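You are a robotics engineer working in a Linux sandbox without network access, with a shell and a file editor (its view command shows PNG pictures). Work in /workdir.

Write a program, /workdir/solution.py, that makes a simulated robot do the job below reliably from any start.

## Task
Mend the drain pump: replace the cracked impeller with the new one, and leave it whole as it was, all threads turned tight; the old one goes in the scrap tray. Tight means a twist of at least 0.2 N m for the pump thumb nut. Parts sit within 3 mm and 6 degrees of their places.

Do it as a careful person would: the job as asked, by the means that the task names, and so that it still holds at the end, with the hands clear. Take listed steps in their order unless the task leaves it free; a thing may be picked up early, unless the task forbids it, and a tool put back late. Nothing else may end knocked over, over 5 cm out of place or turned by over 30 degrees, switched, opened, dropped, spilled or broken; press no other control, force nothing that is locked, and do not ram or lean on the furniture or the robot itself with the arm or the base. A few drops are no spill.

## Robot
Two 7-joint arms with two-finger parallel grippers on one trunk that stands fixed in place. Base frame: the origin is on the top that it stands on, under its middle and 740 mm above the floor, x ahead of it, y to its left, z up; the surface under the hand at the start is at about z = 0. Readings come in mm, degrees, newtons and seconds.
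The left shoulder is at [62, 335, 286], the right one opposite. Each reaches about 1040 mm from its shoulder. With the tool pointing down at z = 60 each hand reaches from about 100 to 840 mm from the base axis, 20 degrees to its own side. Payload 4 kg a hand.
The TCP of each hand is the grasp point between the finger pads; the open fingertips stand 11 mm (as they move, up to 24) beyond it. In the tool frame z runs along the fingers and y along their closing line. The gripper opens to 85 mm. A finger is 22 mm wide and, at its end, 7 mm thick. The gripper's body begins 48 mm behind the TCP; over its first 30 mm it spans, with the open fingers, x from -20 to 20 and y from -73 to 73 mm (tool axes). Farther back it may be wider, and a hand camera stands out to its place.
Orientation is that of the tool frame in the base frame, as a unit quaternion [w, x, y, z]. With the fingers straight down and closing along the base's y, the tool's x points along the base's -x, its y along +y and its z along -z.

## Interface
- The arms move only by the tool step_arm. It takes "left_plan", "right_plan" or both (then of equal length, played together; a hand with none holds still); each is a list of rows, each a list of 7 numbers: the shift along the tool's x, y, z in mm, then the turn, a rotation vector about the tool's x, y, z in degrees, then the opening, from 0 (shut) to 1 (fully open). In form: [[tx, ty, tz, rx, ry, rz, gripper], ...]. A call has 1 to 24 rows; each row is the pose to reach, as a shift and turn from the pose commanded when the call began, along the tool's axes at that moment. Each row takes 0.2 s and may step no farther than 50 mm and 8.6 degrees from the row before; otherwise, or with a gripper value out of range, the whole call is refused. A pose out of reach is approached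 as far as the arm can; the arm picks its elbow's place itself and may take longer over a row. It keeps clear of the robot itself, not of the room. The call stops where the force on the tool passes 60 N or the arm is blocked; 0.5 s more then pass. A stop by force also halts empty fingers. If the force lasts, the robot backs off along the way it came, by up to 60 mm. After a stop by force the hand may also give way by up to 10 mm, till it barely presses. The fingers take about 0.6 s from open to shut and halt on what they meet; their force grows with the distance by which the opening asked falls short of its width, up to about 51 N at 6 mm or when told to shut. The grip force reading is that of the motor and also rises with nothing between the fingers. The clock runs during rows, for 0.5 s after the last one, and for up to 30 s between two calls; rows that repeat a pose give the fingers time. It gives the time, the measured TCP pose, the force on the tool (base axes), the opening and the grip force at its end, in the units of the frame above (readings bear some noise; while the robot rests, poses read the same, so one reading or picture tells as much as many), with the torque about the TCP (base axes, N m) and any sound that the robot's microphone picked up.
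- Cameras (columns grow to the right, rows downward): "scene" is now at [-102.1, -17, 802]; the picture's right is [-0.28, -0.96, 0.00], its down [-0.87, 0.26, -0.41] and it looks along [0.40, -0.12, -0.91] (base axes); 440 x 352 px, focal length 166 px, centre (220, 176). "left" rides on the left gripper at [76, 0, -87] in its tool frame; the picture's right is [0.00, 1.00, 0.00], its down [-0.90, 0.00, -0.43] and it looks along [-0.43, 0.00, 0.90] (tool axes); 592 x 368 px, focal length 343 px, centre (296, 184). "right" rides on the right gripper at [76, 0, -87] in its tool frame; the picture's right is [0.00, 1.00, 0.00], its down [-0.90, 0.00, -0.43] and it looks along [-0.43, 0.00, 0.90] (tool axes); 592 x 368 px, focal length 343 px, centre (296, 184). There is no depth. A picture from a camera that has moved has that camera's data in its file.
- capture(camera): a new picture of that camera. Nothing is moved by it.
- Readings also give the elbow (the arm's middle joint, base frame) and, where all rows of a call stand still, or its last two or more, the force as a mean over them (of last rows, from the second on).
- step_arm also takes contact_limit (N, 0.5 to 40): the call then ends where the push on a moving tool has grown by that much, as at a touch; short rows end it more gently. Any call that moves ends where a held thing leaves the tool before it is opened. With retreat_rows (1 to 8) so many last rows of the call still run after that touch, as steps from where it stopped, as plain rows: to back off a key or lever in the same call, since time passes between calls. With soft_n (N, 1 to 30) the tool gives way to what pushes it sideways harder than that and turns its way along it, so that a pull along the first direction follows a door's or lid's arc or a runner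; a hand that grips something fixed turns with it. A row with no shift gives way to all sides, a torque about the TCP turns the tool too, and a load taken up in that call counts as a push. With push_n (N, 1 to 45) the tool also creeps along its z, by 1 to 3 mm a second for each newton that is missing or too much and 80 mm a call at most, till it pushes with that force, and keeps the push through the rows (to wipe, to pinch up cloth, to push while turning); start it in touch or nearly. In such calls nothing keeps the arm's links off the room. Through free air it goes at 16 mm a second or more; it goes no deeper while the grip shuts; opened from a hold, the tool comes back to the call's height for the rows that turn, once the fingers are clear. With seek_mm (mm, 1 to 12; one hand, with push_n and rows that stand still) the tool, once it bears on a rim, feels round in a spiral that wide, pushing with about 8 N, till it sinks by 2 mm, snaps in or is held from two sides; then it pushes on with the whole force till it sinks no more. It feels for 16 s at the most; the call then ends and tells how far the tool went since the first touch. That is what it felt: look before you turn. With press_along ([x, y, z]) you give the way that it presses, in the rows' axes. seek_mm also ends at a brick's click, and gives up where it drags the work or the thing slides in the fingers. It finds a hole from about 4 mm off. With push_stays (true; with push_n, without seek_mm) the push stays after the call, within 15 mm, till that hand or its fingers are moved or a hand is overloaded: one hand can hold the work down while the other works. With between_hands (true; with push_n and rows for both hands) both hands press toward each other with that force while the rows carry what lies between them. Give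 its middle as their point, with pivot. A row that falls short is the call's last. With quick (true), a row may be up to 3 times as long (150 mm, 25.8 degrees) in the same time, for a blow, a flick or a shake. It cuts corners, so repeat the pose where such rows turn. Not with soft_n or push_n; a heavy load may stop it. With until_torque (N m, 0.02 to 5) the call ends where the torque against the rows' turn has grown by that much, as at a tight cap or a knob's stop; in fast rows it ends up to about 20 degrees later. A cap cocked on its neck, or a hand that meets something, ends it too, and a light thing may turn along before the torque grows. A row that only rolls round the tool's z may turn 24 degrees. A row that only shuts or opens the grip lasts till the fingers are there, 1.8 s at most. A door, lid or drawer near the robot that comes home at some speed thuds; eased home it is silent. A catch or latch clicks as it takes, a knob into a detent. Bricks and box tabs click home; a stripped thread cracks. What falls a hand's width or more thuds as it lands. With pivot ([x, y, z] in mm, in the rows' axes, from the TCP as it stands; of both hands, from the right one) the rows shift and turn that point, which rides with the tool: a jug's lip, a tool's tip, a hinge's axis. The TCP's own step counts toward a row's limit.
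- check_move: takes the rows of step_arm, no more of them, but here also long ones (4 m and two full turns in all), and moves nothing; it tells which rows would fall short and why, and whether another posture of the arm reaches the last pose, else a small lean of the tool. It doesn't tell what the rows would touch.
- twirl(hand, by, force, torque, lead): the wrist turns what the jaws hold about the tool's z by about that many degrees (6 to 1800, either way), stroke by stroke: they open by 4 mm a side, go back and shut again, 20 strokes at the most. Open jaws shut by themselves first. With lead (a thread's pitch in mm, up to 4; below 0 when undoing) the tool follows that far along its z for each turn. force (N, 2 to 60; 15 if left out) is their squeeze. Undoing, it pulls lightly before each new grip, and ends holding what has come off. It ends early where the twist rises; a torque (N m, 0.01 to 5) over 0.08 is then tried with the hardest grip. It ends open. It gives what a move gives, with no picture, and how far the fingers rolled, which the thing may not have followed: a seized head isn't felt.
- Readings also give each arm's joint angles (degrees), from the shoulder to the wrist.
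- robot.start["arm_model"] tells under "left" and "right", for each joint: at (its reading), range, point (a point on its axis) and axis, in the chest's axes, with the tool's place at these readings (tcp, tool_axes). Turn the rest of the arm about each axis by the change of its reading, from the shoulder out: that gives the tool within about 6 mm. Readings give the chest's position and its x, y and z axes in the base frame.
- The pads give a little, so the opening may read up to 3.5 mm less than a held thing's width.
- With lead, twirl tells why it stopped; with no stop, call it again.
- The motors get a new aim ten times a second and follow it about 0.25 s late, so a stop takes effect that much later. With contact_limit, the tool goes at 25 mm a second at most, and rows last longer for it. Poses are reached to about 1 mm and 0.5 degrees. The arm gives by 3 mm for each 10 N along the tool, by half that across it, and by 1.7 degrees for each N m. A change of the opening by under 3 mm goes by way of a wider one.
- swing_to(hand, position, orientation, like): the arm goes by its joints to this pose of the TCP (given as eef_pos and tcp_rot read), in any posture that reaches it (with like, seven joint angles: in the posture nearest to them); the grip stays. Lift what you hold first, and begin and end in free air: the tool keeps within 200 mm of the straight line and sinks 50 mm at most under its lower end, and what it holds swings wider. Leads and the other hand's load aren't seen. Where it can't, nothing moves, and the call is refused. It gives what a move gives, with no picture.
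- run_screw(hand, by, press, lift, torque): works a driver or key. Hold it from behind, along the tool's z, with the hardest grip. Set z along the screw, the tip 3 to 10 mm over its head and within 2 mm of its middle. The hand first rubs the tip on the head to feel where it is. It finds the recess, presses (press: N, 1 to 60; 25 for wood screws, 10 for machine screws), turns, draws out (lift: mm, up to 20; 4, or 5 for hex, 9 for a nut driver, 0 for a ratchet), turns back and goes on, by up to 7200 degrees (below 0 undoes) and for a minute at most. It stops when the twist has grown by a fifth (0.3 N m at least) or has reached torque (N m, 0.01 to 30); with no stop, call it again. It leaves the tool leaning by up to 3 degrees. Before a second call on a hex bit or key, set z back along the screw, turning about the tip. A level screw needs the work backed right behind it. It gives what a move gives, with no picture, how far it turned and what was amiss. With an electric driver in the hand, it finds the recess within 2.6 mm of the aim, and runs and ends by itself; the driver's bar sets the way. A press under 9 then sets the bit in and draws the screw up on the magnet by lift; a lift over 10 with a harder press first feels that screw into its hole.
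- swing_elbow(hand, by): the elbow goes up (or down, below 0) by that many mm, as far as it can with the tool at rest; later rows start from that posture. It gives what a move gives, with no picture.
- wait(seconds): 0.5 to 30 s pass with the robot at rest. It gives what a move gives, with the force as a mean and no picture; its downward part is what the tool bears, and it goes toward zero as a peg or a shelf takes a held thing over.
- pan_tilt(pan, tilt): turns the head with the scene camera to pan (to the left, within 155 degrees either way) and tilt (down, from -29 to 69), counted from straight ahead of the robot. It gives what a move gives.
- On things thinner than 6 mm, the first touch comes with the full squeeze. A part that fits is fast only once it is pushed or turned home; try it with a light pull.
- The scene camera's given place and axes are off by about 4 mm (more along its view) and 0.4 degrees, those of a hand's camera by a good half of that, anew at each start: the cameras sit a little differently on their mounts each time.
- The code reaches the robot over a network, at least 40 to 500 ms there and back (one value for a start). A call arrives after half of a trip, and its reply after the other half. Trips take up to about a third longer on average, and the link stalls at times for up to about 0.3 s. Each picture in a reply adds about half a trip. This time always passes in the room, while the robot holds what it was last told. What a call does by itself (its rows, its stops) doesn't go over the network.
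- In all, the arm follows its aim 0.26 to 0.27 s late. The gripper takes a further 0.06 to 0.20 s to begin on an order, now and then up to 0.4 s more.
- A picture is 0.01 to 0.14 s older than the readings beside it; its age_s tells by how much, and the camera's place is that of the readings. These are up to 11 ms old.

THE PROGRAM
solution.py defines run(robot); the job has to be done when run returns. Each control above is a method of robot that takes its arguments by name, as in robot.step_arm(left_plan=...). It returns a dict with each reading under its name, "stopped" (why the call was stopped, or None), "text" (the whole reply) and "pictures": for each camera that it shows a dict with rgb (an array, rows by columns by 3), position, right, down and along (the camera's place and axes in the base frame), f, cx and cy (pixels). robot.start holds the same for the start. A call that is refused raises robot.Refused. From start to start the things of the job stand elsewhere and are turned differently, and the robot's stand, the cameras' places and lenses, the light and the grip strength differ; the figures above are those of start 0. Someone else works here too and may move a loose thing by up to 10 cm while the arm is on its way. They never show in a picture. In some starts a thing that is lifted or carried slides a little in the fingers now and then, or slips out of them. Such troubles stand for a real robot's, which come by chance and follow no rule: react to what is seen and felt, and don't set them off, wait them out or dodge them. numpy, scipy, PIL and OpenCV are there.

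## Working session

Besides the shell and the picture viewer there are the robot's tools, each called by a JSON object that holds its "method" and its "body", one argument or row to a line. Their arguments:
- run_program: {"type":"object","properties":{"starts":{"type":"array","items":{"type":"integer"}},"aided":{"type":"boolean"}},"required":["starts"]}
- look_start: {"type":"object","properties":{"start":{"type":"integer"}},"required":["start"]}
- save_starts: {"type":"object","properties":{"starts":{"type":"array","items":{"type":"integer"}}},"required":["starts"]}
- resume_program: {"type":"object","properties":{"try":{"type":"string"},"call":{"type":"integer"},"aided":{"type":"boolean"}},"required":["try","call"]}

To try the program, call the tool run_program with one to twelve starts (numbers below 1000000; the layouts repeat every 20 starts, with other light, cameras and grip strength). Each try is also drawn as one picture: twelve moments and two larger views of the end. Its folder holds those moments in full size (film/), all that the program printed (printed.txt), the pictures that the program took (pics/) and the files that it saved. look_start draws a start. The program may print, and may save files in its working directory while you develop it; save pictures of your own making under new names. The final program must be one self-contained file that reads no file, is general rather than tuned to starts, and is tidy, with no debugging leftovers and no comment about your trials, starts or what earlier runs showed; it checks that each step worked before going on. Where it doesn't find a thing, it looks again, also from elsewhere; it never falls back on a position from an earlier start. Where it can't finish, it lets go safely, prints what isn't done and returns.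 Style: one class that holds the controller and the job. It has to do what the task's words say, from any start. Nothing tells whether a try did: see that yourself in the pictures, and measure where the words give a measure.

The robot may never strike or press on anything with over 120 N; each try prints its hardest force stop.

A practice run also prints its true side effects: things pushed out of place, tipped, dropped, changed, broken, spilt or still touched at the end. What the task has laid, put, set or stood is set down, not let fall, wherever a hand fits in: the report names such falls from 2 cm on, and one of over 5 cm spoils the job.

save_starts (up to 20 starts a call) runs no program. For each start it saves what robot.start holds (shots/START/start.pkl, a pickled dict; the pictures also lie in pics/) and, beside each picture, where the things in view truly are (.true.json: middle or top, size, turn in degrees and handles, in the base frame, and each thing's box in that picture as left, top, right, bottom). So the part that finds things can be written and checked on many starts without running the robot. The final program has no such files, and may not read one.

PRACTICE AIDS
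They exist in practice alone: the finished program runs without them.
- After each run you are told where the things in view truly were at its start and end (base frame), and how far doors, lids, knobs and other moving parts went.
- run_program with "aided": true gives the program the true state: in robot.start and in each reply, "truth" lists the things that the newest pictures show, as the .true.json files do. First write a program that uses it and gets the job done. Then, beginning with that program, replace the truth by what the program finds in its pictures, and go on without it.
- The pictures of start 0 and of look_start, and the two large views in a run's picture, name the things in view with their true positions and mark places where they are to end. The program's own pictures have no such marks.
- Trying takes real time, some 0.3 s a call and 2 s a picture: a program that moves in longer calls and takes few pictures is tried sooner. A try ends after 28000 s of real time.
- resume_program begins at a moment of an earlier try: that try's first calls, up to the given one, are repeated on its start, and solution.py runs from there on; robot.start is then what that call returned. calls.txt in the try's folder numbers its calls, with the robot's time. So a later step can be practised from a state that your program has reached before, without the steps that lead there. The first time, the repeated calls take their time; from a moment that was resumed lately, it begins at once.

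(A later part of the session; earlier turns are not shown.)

View /workdir/pics/m1.png

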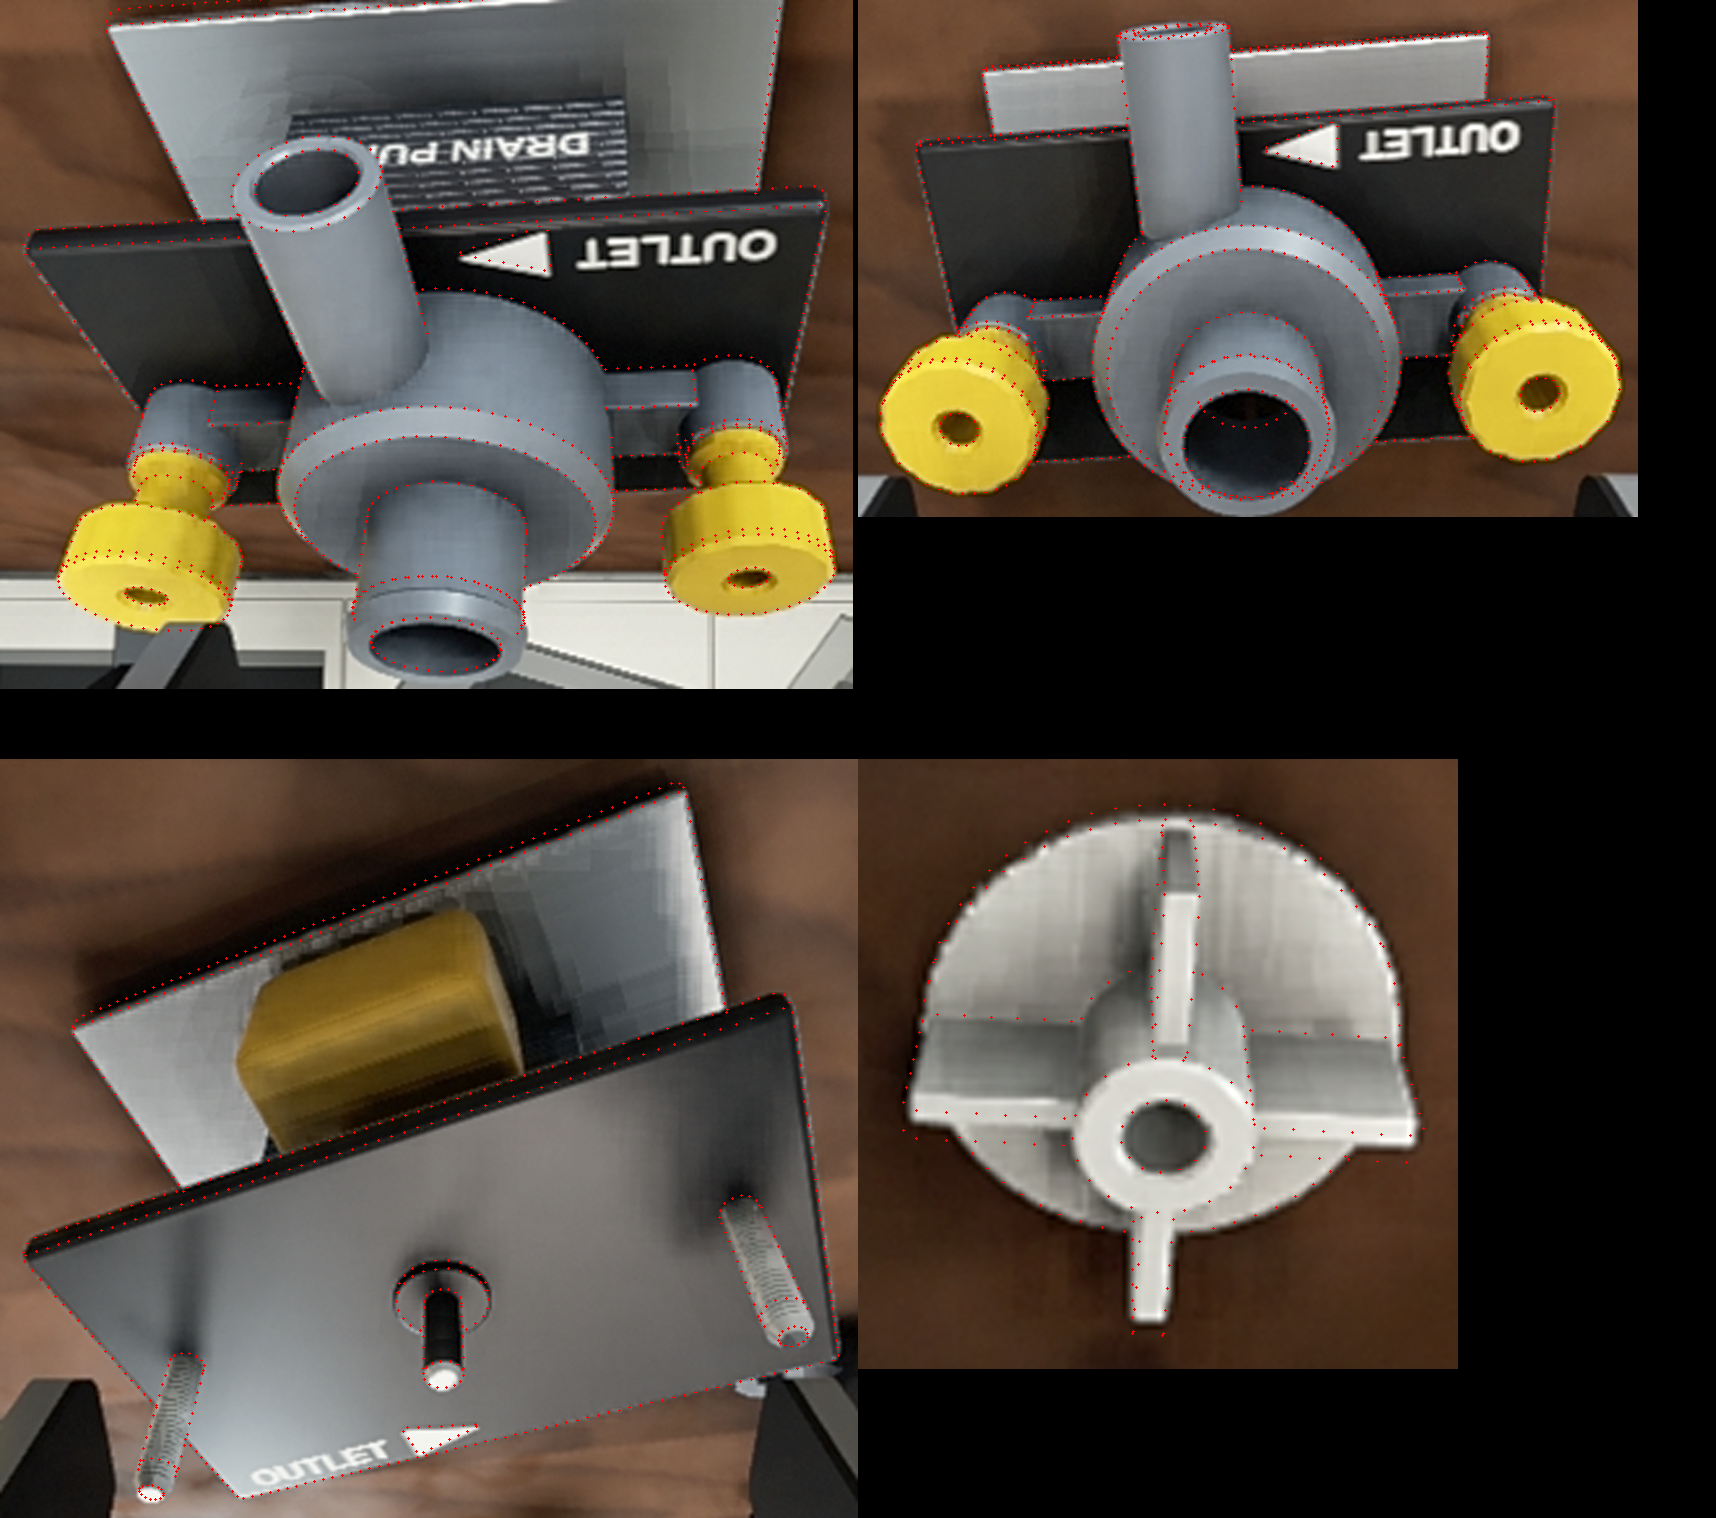

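```bash
cd /workdir; ls; ls dev runs; cat dev/base.py; cat dev/vis.py
```

```text
dev
pics
runs
shots
solution.py
start0
dev:
base.py
chk1.py
dims.json
e1.py
e10.py
e11.py
e12.py
e13.py
e2.py
e3.py
e4.py
e5.py
e6.py
e7.py
e8.py
e9.py
fitdims.py
fitdims2.py
models.py
mont.py
ortho.py
vis.py

runs:
002_start1
003_start0
004_start0
005_start0
006_start0
007_start0
008_start0
009_start0
010_start0
011_start0
012_start0
013_start0
014_start0
015_start0
import numpy as np, cv2, pickle, math
from scipy.spatial.transform import Rotation as Rot

DOWN = np.diag([-1.0, 1.0, -1.0])
def Rz(a): return Rot.from_euler('z', a, degrees=True).as_matrix()
def down(yaw, tilt=0.0):
    return Rz(yaw) @ DOWN @ Rot.from_euler('y', tilt, degrees=True).as_matrix()

class Dev:
    def __init__(s, robot):
        s.r = robot; s.last = robot.start
        s.grip = {h: min(1.0, robot.start[h+'_finger_gap']/85.0) for h in ('left','right')}
        s.truth = {}
        s.note(robot.start)
        s.n = 0
    def note(s, rep):
        if 'left_eef_pos' in rep: s.last = rep
        if rep.get('truth'):
            t = rep['truth']
            s.rawtruth = t
            t = t['things'] if isinstance(t, dict) else t
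            new = {}
            for x in t: new.setdefault(x['name'], []).append(x)
            s.truth.update(new)
        return rep
    def pose(s, h):
        w,x,y,z = s.last[h+'_tcp_rot']
        return np.array(s.last[h+'_eef_pos'], float), Rot.from_quat([x,y,z,w]).as_matrix()
    def rows(s, h, p, R, step=45.0, g=None, n=None):
        p0, R0 = s.pose(h)
        d = R0.T @ (np.asarray(p, float)-p0)
        rv = np.degrees(Rot.from_matrix(R0.T @ R).as_rotvec())
        n = n or max(1, math.ceil(np.linalg.norm(d)/step), math.ceil(np.linalg.norm(rv)/8.0))
        g = s.grip[h] if g is None else g
        return [[*map(float, d*(i+1)/n), *map(float, rv*(i+1)/n), float(g)] for i in range(n)]
    def go(s, h, p, R=None, step=45.0, g=None, **kw):
        if R is None: R = s.pose(h)[1]
        if g is not None: s.grip[h] = g
        while True:
            rows = s.rows(h, p, R, step)
            rep = s.note(s.r.step_arm(**{h+'_plan': rows[:24]}, **kw))
            if len(rows) <= 24 or rep['stopped']: return rep
    def rel(s, h, rows, **kw):
        s.grip[h] = rows[-1][6]
        return s.note(s.r.step_arm(**{h+'_plan': [list(map(float, r)) for r in rows]}, **kw))
    def setgrip(s, h, g):
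        return s.rel(h, [[0,0,0,0,0,0,g]])
    def show(s, h, tag=''):
        l = s.last; p, R = s.pose(h)
        yaw = math.degrees(math.atan2(-R[0,1], R[1,1]))
        print(tag, 't', l['t'], 'p', p, 'yaw %.1f' % yaw, 'z', np.round(R[:,2],3), 'F', l[h+'_contact_force'], 'T', l[h+'_ft_torque'], 'gap', l[h+'_finger_gap'], 'gf', l[h+'_grasp_force'], 'q', [round(a) for a in l[h+'_joint angles']], 'stop', l['stopped'])
    def cap(s, cam, name=None):
        rep = s.r.capture(camera=cam)
        pic = rep['pictures'][cam]
        s.note(rep)
        if name:
            pickle.dump(dict(pic=pic, truth=rep.get('truth'), pose=s.pose(cam) if cam!='scene' else None), open(name+'.pkl','wb'))
            cv2.imwrite(name+'.png', pic['rgb'][:,:,::-1])
        return pic
    def T(s, name, i=0):
        t = s.truth[name][i]
        return np.array(t['centre'], float), t['yaw']
def extra(rep):
    print('   >>', [l for l in rep['text'].split('\n') if not l.startswith(('left_','right_','chest','head','t:'))])
def things(s, names=('pump thumb nut','drain pump motor','pump cover','cracked impeller','new impeller')):
    print('   TT', '; '.join('%s %s %s/%s' % (t['name'][:3]+t['name'][-3:], [int(v) for v in t['centre']], int(t['yaw']), t['tilt']) for n in names for t in s.truth.get(n, [])))
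def stroke(s, h, a, dz, g, per=24, **kw):
    n = math.ceil(abs(a)/per)
    return s.rel(h, [[0,0,dz*(i+1)/n,0,0,a*(i+1)/n,g] for i in range(n)], **kw)
def line(s, h, dz, step, **kw):
    n = math.ceil(abs(dz)/step)
    return s.rel(h, [[0,0,dz*(i+1)/n,0,0,0,s.grip[h]] for i in range(n)], **kw)
def short(s, h, tag=''):
    l = s.last; p, R = s.pose(h)
    print(tag, 't', l['t'], p, 'yaw %.0f' % math.degrees(math.atan2(-R[0,1], R[1,1])), 'F', l[h+'_contact_force'], 'Tz', l[h+'_ft_torque'][2], 'gap', l[h+'_finger_gap'], 'gf', l[h+'_grasp_force'], (l['stopped'] or '')[:90])
import math
import cv2
import numpy as np
from scipy.spatial.transform import Rotation


def frame(position=(0, 0, 0), yaw=0.0, turn=None):
    """A 4 x 4 pose from a position and a yaw in degrees or a rotation matrix."""
    pose = np.eye(4)
    pose[:3, :3] = Rotation.from_euler("z", yaw, degrees=True).as_matrix() if turn is None else turn
    pose[:3, 3] = position
    return pose


def twist(six):
    """The pose given by a shift in mm and a rotation vector in degrees."""
    return frame(six[:3], turn=Rotation.from_rotvec(six[3:], degrees=True).as_matrix())


def apply(pose, points):
    return np.asarray(points, float) @ pose[:3, :3].T + pose[:3, 3]


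def yaw_of(pose):
    return math.degrees(math.atan2(pose[1, 0], pose[0, 0]))


def lathe(profile, bore=0.0, at=np.eye(4)):
    return {"at": at, "profile": np.array(profile, float), "bore": bore}


def block(low, high, at=np.eye(4)):
    return {"at": at, "low": np.array(low, float), "high": np.array(high, float)}


def decal(corners, at=np.eye(4)):
    return {"at": at, "corners": np.array(corners, float)}


def placed(shape, pose):
    return [dict(solid, at=pose @ solid["at"]) for solid in shape]


def inside(shape, points, grow=0.0):
    hit = np.zeros(points.shape[:-1], bool)
    for solid in shape:
        p = apply(np.linalg.inv(solid["at"]), points)
        if "low" in solid:
            hit |= ((p > solid["low"] - grow) & (p < solid["high"] + grow)).all(-1)
        elif "profile" in solid:
            radii, heights = solid["profile"].T
            r, z = np.hypot(p[..., 0], p[..., 1]), p[..., 2]
            hit |= ((z > heights[0] - grow) & (z < heights[-1] + grow) & (r < np.interp(z, heights, radii) + grow)
                    & (r >= (solid["bore"] - grow if solid["bore"] else 0)))
    return hit


def solid_edges(solid, eye, spacing):
    runs = []

    def line(a, b):
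        a, b = np.array(a, float), np.array(b, float)
        length = np.linalg.norm(b - a)
        count = int(length / spacing)
        if count >= 2:
            runs.append((a + np.outer((np.arange(count) + 0.5) / count, b - a), np.tile((b - a) / length, (count, 1))))

    def circle(r, z):
        a = np.linspace(0, 2 * np.pi, max(14, int(2 * np.pi * r / spacing)), endpoint=False)
        runs.append((np.stack([r * np.cos(a), r * np.sin(a), 0 * a + z], 1), np.stack([-np.sin(a), np.cos(a), 0 * a], 1)))

    if "corners" in solid:
        for a, b in zip(solid["corners"], np.roll(solid["corners"], 1, 0)):
            line(a, b)
    elif "low" in solid:
        ends = np.stack([solid["low"], solid["high"]])
        for corner in np.ndindex(2, 2, 2):
            for axis in np.flatnonzero(np.array(corner) == 0):
                a = ends[corner, range(3)]
                line(a, np.where(np.arange(3) == axis, solid["high"], a))
    else:
        profile = solid["profile"]
        for r, z in profile:
            circle(r, z)
        if solid["bore"]:
            circle(solid["bore"], profile[0, 1])
            circle(solid["bore"], profile[-1, 1])
        away, bearing = math.hypot(eye[0], eye[1]), math.atan2(eye[1], eye[0])
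        for (r, z), (r2, z2) in zip(profile, profile[1:]):
            if r == r2 and away > 1.5 * r:
                for a in bearing + np.array([-1, 1]) * math.acos(r / away):
                    line((r * math.cos(a), r * math.sin(a), z), (r * math.cos(a), r * math.sin(a), z2))
    return runs


def visible_edges(shape, eye, blockers=(), spacing=2.0):
    points, tangents, ids = [], [], []
    for k, solid in enumerate(shape):
        for j, (p, t) in enumerate(solid_edges(solid, apply(np.linalg.inv(solid["at"]), eye), spacing)):
            points.append(apply(solid["at"], p))
            tangents.append(t @ solid["at"][:3, :3].T)
            ids.append(np.full(len(p), k * 100 + j))
    points, tangents, ids = np.concatenate(points), np.concatenate(tangents), np.concatenate(ids)
    rays = eye - points
    rays /= np.linalg.norm(rays, axis=1, keepdims=True)
    steps = np.concatenate([np.arange(0.6, 6, 0.8), np.arange(6, 110, 2.0)])
    seen = ~inside(list(shape) + list(blockers), points[:, None] + rays[:, None] * steps[:, None], -0.1).any(1)
    return points[seen], tangents[seen], ids[seen]


def pixels(view, points):
    p = apply(np.linalg.inv(view["pose"]), points)
    return view["centre"] + view["f"] * p[..., :2] / np.maximum(p[..., 2:], 1.0)


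def sample(image, uv):
    uv = uv.astype(np.float32)
    return cv2.remap(image, uv[..., 0], uv[..., 1], cv2.INTER_LINEAR, borderMode=cv2.BORDER_REPLICATE)


def make_view(pic):
    axes = Rotation.from_matrix(np.stack([pic["right"], pic["down"], pic["along"]], 1)).as_matrix()
    rgb = np.asarray(pic["rgb"])
    return {"rgb": rgb, "pose": frame(pic["position"], turn=axes), "f": pic["f"],
            "centre": np.array([pic["cx"], pic["cy"]]) - 0.5,
            "tone": cv2.GaussianBlur(np.sqrt(rgb.astype(np.float32) + 8) * 16, (0, 0), 0.6)}


def edge_matches(view, points, tangents, reach):
    uv = pixels(view, points)
    along = pixels(view, points + 0.2 * tangents) - uv
    along /= np.linalg.norm(along, axis=1, keepdims=True) + 1e-9
    normal = along[:, ::-1] * [1, -1]
    offsets = np.arange(-reach - 1, reach + 1.01, 0.5)
    probe = uv[:, None] + normal[:, None] * offsets[:, None]
    profile = sum(sample(view["tone"], probe + k * along[:, None]) for k in (-1.0, 0.0, 1.0)) / 3
    slope = np.linalg.norm(profile[:, 2:] - profile[:, :-2], axis=2) / math.sqrt(3)
    left, mid, right = slope[:, :-2], slope[:, 1:-1], slope[:, 2:]
    offsets = offsets[2:-2]
    merit = np.where((mid >= left) & (mid > right), np.sqrt(mid) * np.exp(-(offsets / reach) ** 2), 0)
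    rows, best = np.arange(len(uv)), merit.argmax(1)
    l, m, r = left[rows, best], mid[rows, best], right[rows, best]
    shift = offsets[best] + 0.25 * np.clip((l - r) / np.minimum(l - 2 * m + r, -1e-6), -1, 1)
    height, width = view["tone"].shape[:2]
    framed = ((uv > 3) & (uv < [width - 4, height - 4])).all(1)
    weight = np.clip((m - 2.0) / 10.0, 0, 1) * (merit[rows, best] > 0) * framed
    return uv + normal * shift[:, None], normal, weight
```

```bash
cd /workdir; cat dev/models.py; cat dev/fitdims2.py; cat dev/dims.json; cat dev/mont.py
```

```text
from vis import *
D0 = dict(base_x=60., base_y=45., base_z=3., top_x=59.9, top_y=32., top_ny=40., top_lo=52., ring=8., shaft=76., 
  t0x=-5.5, t0y=-35., t1x=-19.5, t1y=-30.8, t2y=-39.2, studr=1.8, studz=82.,
  body=27., bodyz=22., body2=24., topz=25., tube=12., beadz=44., bead=13.2, lip=12., inlet=9., ear=9., hole=3.4, arm=7., armz=8., outx=8.5, outz=13., outr=9., outl=58., outb=6.,
  foot=8., footz=2., neck=5.5, neckz=4., headz=14., head=12.7, head2=12., nbore=3.0,
  disc=20., discz=2.5, hub=7., ibore=3.3, vane=1.25, vanez=18.)
def build(d):
    g = type('g', (), d)
    MOTOR = [block((-g.base_x, -g.base_y, 0), (g.base_x, g.base_y, g.base_z)), block((-g.top_x, -g.top_ny, g.top_lo), (g.top_x, g.top_y, 58)),
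      lathe([(g.ring, 58), (g.ring, 60)]), lathe([(3, 60), (3, g.shaft)]),
      *[lathe([(3, 58), (3, g.studz), (g.studr, 84)], at=frame((x, 0, 0))) for x in (-48, 48)],
      decal([(g.t0x, g.t0y, 58), (g.t1x, g.t1y, 58), (g.t1x, g.t2y, 58)])]
    COVER = [lathe([(g.body, 0), (g.body, g.bodyz), (g.body2, g.topz)]),
      lathe([(g.tube, g.topz), (g.tube, g.beadz), (g.bead, g.beadz+.01), (g.lip, 48)], g.inlet),
      *[lathe([(g.ear, 0), (g.ear, 14)], g.hole, frame((x, 0, 0))) for x in (-48, 48)],
      block((24, -g.arm, 0), (42, g.arm, g.armz)), block((-42, -g.arm, 0), (-24, g.arm, g.armz)),
      lathe([(g.outr, 15), (g.outr, g.outl)], g.outb, twist([g.outx, 0, g.outz, 90, 0, 0]))]
    NUT = [lathe([(g.foot, 0), (g.foot, g.footz), (g.neck, g.neckz), (g.neck, g.headz), (g.head, g.headz+.01), (g.head, 23.), (g.head2, 24)], g.nbore)]
    IMP = [lathe([(g.disc, 0), (g.disc, g.discz)]), lathe([(g.hub, g.discz), (g.hub, 18)], g.ibore),
      *[block((g.hub-.5, -g.vane, g.discz), (20, g.vane, g.vanez), frame(yaw=a)) for a in (0, 90, 180, 270)]]
    return MOTOR, COVER, NUT, IMP
def draw(view, pts, box=None, s=3, g=1.3, col=None):
    im = (255*(view['rgb'][:, :, ::-1]/255.)**(1/g)).astype(np.uint8)
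    uv = pixels(view, pts)
    if box is None:
        lo = np.maximum(uv.min(0)-8, 0).astype(int); hi = np.minimum(uv.max(0)+8, im.shape[1::-1]).astype(int)
    else: lo, hi = np.array(box[:2]), np.array(box[2:])
    im = cv2.resize(im[lo[1]:hi[1], lo[0]:hi[0]], None, fx=s, fy=s, interpolation=cv2.INTER_CUBIC)
    for i, q in enumerate((uv-lo+0.5)*s-0.5):
        cv2.circle(im, tuple(int(round(v)) for v in q), 1, (0, 0, 255) if col is None else col[i], -1)
    return im
def tile(ims, cols):
    h = max(i.shape[0] for i in ims); w = max(i.shape[1] for i in ims)
    M = np.zeros((h*((len(ims)+cols-1)//cols), w*cols, 3), np.uint8)
    for k, i in enumerate(ims): M[(k//cols)*h:(k//cols)*h+i.shape[0], (k%cols)*w:(k%cols)*w+i.shape[1]] = i
    return M
import sys; sys.path.insert(0,'dev')
from fitdims import *
import json
def allpts(shape,eye):
    P=[];T=[]
    for solid in shape:
        for p,t in solid_edges(solid,apply(np.linalg.inv(solid['at']),eye),2.0137):
            P.append(apply(solid['at'],p));T.append(t@solid['at'][:3,:3].T)
    return np.concatenate(P),np.concatenate(T)
keys=[k for k in D0 if k not in('vanez',)]
x=np.concatenate([[D0[k] for k in keys],np.zeros(6)]+[g[1] for g in G]).astype(float); x0=x.copy(); nk=len(keys)
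prior=np.concatenate([np.full(nk,2.0),[2.5]*3,[.25]*3,np.full(3*len(G),5.)])
def unpack(x,gi): return dict(D0,**dict(zip(keys,x[:nk]))),twist(x[nk:nk+6]),frame((*x[nk+6+3*gi:nk+8+3*gi],0),x[nk+8+3*gi])
for it,reach in enumerate([7,6,5,4,3,3,2.5,2.5,2,2]):
    A=[];b=[];stats=[]
    for gi,g in enumerate(G):
        d,M,T=unpack(x,gi); sh=placed(shape(g[0],d),T)
        cols=list(range(nk+6))+[nk+6+3*gi+j for j in range(3)]
        pert=[]
        for j in cols:
            y=x.copy(); y[j]+=1e-4; d2,M2,T2=unpack(y,gi); pert.append((placed(shape(g[0],d2),T2),M2))
        for v0 in views[gi]:
            v=dict(v0,pose=v0['pose']@M); eye=v['pose'][:3,3]
            P,Tn=allpts(sh,eye); rays=eye-P; rays/=np.linalg.norm(rays,axis=1,keepdims=True)
            steps=np.concatenate([np.arange(0.6,6,0.8),np.arange(6,110,2.0)])
            vis=~inside(sh,P[:,None]+rays[:,None]*steps[:,None],-0.1).any(1)
            q,n,w=edge_matches(v,P[vis],Tn[vis],reach); uv=pixels(v,P[vis]); r=((q-uv)*n).sum(1)
            w=w/(1+(r/(reach*0.25))**2)
            J=np.zeros((len(r),len(x)))
            for j,(sh2,M2) in zip(cols,pert):
                P2,_=allpts(sh2,eye)
                if len(P2)!=len(P): continue
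                J[:,j]=((pixels(dict(v0,pose=v0['pose']@M2),P2[vis])-uv)*n).sum(1)/1e-4
            A.append(J*np.sqrt(w)[:,None]); b.append(r*np.sqrt(w)); stats.append(np.sqrt((w*r*r).sum()/w.sum()))
    A=np.vstack(A+[np.diag(1/prior)]); b=np.concatenate(b+[(x0-x)/prior])
    x+=np.linalg.lstsq(A,b,rcond=None)[0]
    print(it,np.mean(stats),x[nk:])
print(np.array(stats))
d={k:round(float(v),2) for k,v in zip(keys,x[:nk])}; print(d)
json.dump(dict(d=d,x=list(x[nk:])),open('dev/dims.json','w'))
ims=[]
for gi,vi in [(0,6),(0,1),(1,2),(4,0)]:
    d,M,T=unpack(x,gi); v=dict(views[gi][vi],pose=views[gi][vi]['pose']@M)
    p,t,_=visible_edges(placed(shape(G[gi][0],d),T),v['pose'][:3,3]); ims.append(draw(v,p,s=2.6 if gi<4 else 5))
cv2.imwrite('pics/m1.png',tile(ims,2))
{"d": {"base_x": 59.7, "base_y": 44.99, "base_z": 5.55, "top_x": 59.3, "top_y": 31.41, "top_ny": 39.51, "top_lo": 53.66, "ring": 7.4, "shaft": 75.34, "t0x": -5.14, "t0y": -34.22, "t1x": -19.42, "t1y": -29.86, "t2y": -38.76, "studr": 1.85, "studz": 79.99, "body": 27.56, "bodyz": 23.82, "body2": 24.46, "topz": 26.76, "tube": 13.03, "beadz": 43.13, "bead": 13.21, "lip": 9.78, "inlet": 9.76, "ear": 9.04, "hole": 3.9, "arm": 6.84, "armz": 8.86, "outx": 7.97, "outz": 12.84, "outr": 9.09, "outl": 57.8, "outb": 6.31, "foot": 7.86, "footz": 0.62, "neck": 5.93, "neckz": 4.37, "headz": 14.79, "head": 12.93, "head2": 12.89, "nbore": 3.13, "disc": 20.07, "discz": 3.14, "hub": 6.99, "ibore": 3.26, "vane": 1.25}, "x": [0.4556094650515588, 0.3587330407177819, 3.8212644122259856, 0.24438514756244817, -0.14163639112152834, 0.3764353940043749, 253.38017954761335, 8.335972502079077, -86.3398018919041, 254.94647019045001, 6.076756270662867, -79.59819590339737, 255.01991641557788, 6.215360031148265, -79.57560197820634, 254.874239277941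, 6.203701327647584, -79.7828269320511, 291.484747939569, 319.2456146389016, 56.30739621814259]}import sys
from PIL import Image
# usage: mont.py out cols scale [rot180] files...
out,cols,sc=sys.argv[1],int(sys.argv[2]),float(sys.argv[3]); fs=sys.argv[4:]
rot=fs[0]=='rot'
if rot: fs=fs[1:]
ims=[Image.open(f).convert('RGB') for f in fs]
ims=[(i.rotate(180) if rot else i).resize((int(i.width*sc),int(i.height*sc)),Image.LANCZOS) for i in ims]
w=max(i.width for i in ims);h=max(i.height for i in ims)
M=Image.new('RGB',(w*cols,h*((len(ims)+cols-1)//cols)))
for k,i in enumerate(ims): M.paste(i,((k%cols)*w,(k//cols)*h))
M.save(out)
```

View /workdir/start0/pics/000_scene.png

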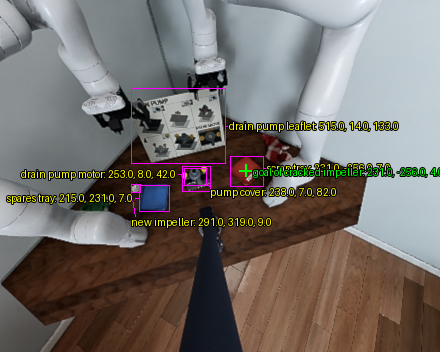

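```bash
cd /workdir; python dev/mont.py pics/m1.png 4 1.0 $(for i in $(seq 0 11); do ls shots/$i/pics/*scene.png; done); python dev/mont.py pics/m2.png 4 0.75 $(for i in $(seq 0 7); do ls shots/$i/pics/*left.png shots/$i/pics/*right.png; done); python dev/mont.py pics/m3.png 3 1 runs/003_start0/pump_a.png runs/003_start0/pump_b.png runs/003_start0/pump_c.png runs/003_start0/pump_y-45.png runs/004_start0/imp_a.png runs/004_start0/side_a.png runs/009_start0/old_over.png runs/009_start0/old_up.png runs/009_start0/shaft_a.png; ls shots/0 shots/0/pics; cat shots/0/pics/*scene.true.json; cat dev/e12.py dev/e13.py
```

```text
shots/0:
pics
start.pkl

shots/0/pics:
000_left.json
000_left.png
000_left.true.json
000_right.json
000_right.png
000_right.true.json
000_scene.json
000_scene.png
000_scene.true.json
{"time_s": 0.0, "things": [{"name": "drain pump motor", "centre": [253.0, 8.0, 42.0], "size": [120.0, 90.0, 84.0], "yaw": -86.0, "tilt": 0, "foot_top_z": [0.0, 84.0], "box": [182, 166, 210, 191]}, {"name": "new impeller", "centre": [291.0, 319.0, 9.0], "size": [40.0, 40.0, 18.0], "yaw": 57.0, "tilt": 0, "foot_top_z": [0.0, 18.0], "box": [131, 184, 140, 192]}, {"name": "pump cover", "centre": [238.0, 7.0, 82.0], "size": [114.0, 86.0, 48.0], "yaw": -86.0, "tilt": 0, "foot_top_z": [58.0, 106.0], "box": [184, 168, 206, 185]}, {"name": "pump thumb nut", "centre": [250.0, 56.0, 84.0], "size": [26.0, 26.0, 24.0], "yaw": -86.0, "tilt": 0, "foot_top_z": [72.0, 96.0]}, {"name": "pump thumb nut", "centre": [256.0, -40.0, 84.0], "size": [26.0, 26.0, 24.0], "yaw": -86.0, "tilt": 0, "foot_top_z": [72.0, 96.0]}, {"name": "cracked impeller", "centre": [253.0, 8.0, 69.0], "size": [40.0, 40.0, 18.0], "yaw": -86.0, "tilt": 0, "foot_top_z": [60.0, 78.0]}, {"name": "pmp scrap", "top": [231.0, -256.0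, 4.0], "size": [124.0, 124.0], "yaw": -63.0}, {"name": "drain pump leaflet", "centre": [515.0, 14.0, 133.0], "size": [420.0, 193.0, 265.0], "yaw": -90.0, "tilt": 0, "foot_top_z": [0.0, 265.0], "box": [131, 88, 225, 163]}, {"name": "spares tray", "centre": [215.0, 231.0, 7.0], "size": [130.0, 130.0, 14.0], "yaw": -104.0, "tilt": 0, "foot_top_z": [0.0, 14.0], "box": [139, 185, 169, 211]}, {"name": "scrap tray", "centre": [231.0, -256.0, 7.0], "size": [130.0, 130.0, 14.0], "yaw": -63.0, "tilt": 0, "foot_top_z": [0.0, 14.0], "box": [230, 156, 263, 186]}]}def run(robot):
    s = Dev(robot)
    h = 'left'; s.grip[h] = 0
    N = ('drain pump motor', 'pump thumb nut')
    s.cap(h, 'a')
    for k in range(3):
        line(s, h, 12, 1.0, contact_limit=5.0); short(s, h, 'down'); things(s, N)
        if s.pose(h)[0][2] < 117.5: break
    else: return
    g = 23/85
    for k in range(14):
        s.setgrip(h, g)
        rep = stroke(s, h, 180, 0.5, g, per=15, until_torque=0.1); short(s, h, 'fwd %d' % k); things(s, N)
        if rep['stopped']: extra(rep); break
        s.setgrip(h, 31.5/85)
        stroke(s, h, -180, 0, 31.5/85, per=24)
    s.cap(h, 'seated')
    s.setgrip(h, 31.5/85)
    p, R = s.pose(h)
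    s.go(h, p, down(200))
    s.setgrip(h, 0)
    for k in range(12):
        rep = s.rel(h, [[0,0,0,0,0,2,0],[0,0,0,0,0,4,0],[0,0,0,0,0,4,0],[0,0,0,0,0,4,0]]); short(s, h, 'tight %d' % k); things(s, N)
        if abs(rep[h+'_ft_torque'][2]) > 0.4: break
def run(robot):
    s = Dev(robot)
    h = 'left'; s.grip[h] = 0
    s.cap(h, 'a')
    def rel():
        n = [t for t in s.truth['pump thumb nut'] if t['centre'][2] > 50][0]; m = s.truth['drain pump motor'][0]
        print('    nut', n['centre'], 'rel', (n['yaw']-m['yaw']) % 360, 'motor', m['centre'], m['yaw'], m['tilt'])
    rel()
    rep = s.rel(h, [[0,0,0,0,0,0,0]]*4, push_n=20); short(s, h, 'push'); rel()
    rep = s.rel(h, [[0,0,0,0,0,2.5*(i+1),0] for i in range(24)], push_n=20, until_torque=0.3); short(s, h, 'ut'); extra(rep); rel()
    for k in range(12):
        rep = s.rel(h, [[0,0,0,0,0,3,0],[0,0,0,0,0,6,0],[0,0,0,0,0,6,0],[0,0,0,0,0,6,0]], push_n=30); short(s, h, 'tight %d' % k); rel()
        x = [l for l in rep['text'].split('\n') if not l.startswith(('left','right','chest','head','t:'))]
        if x: print(x)
```

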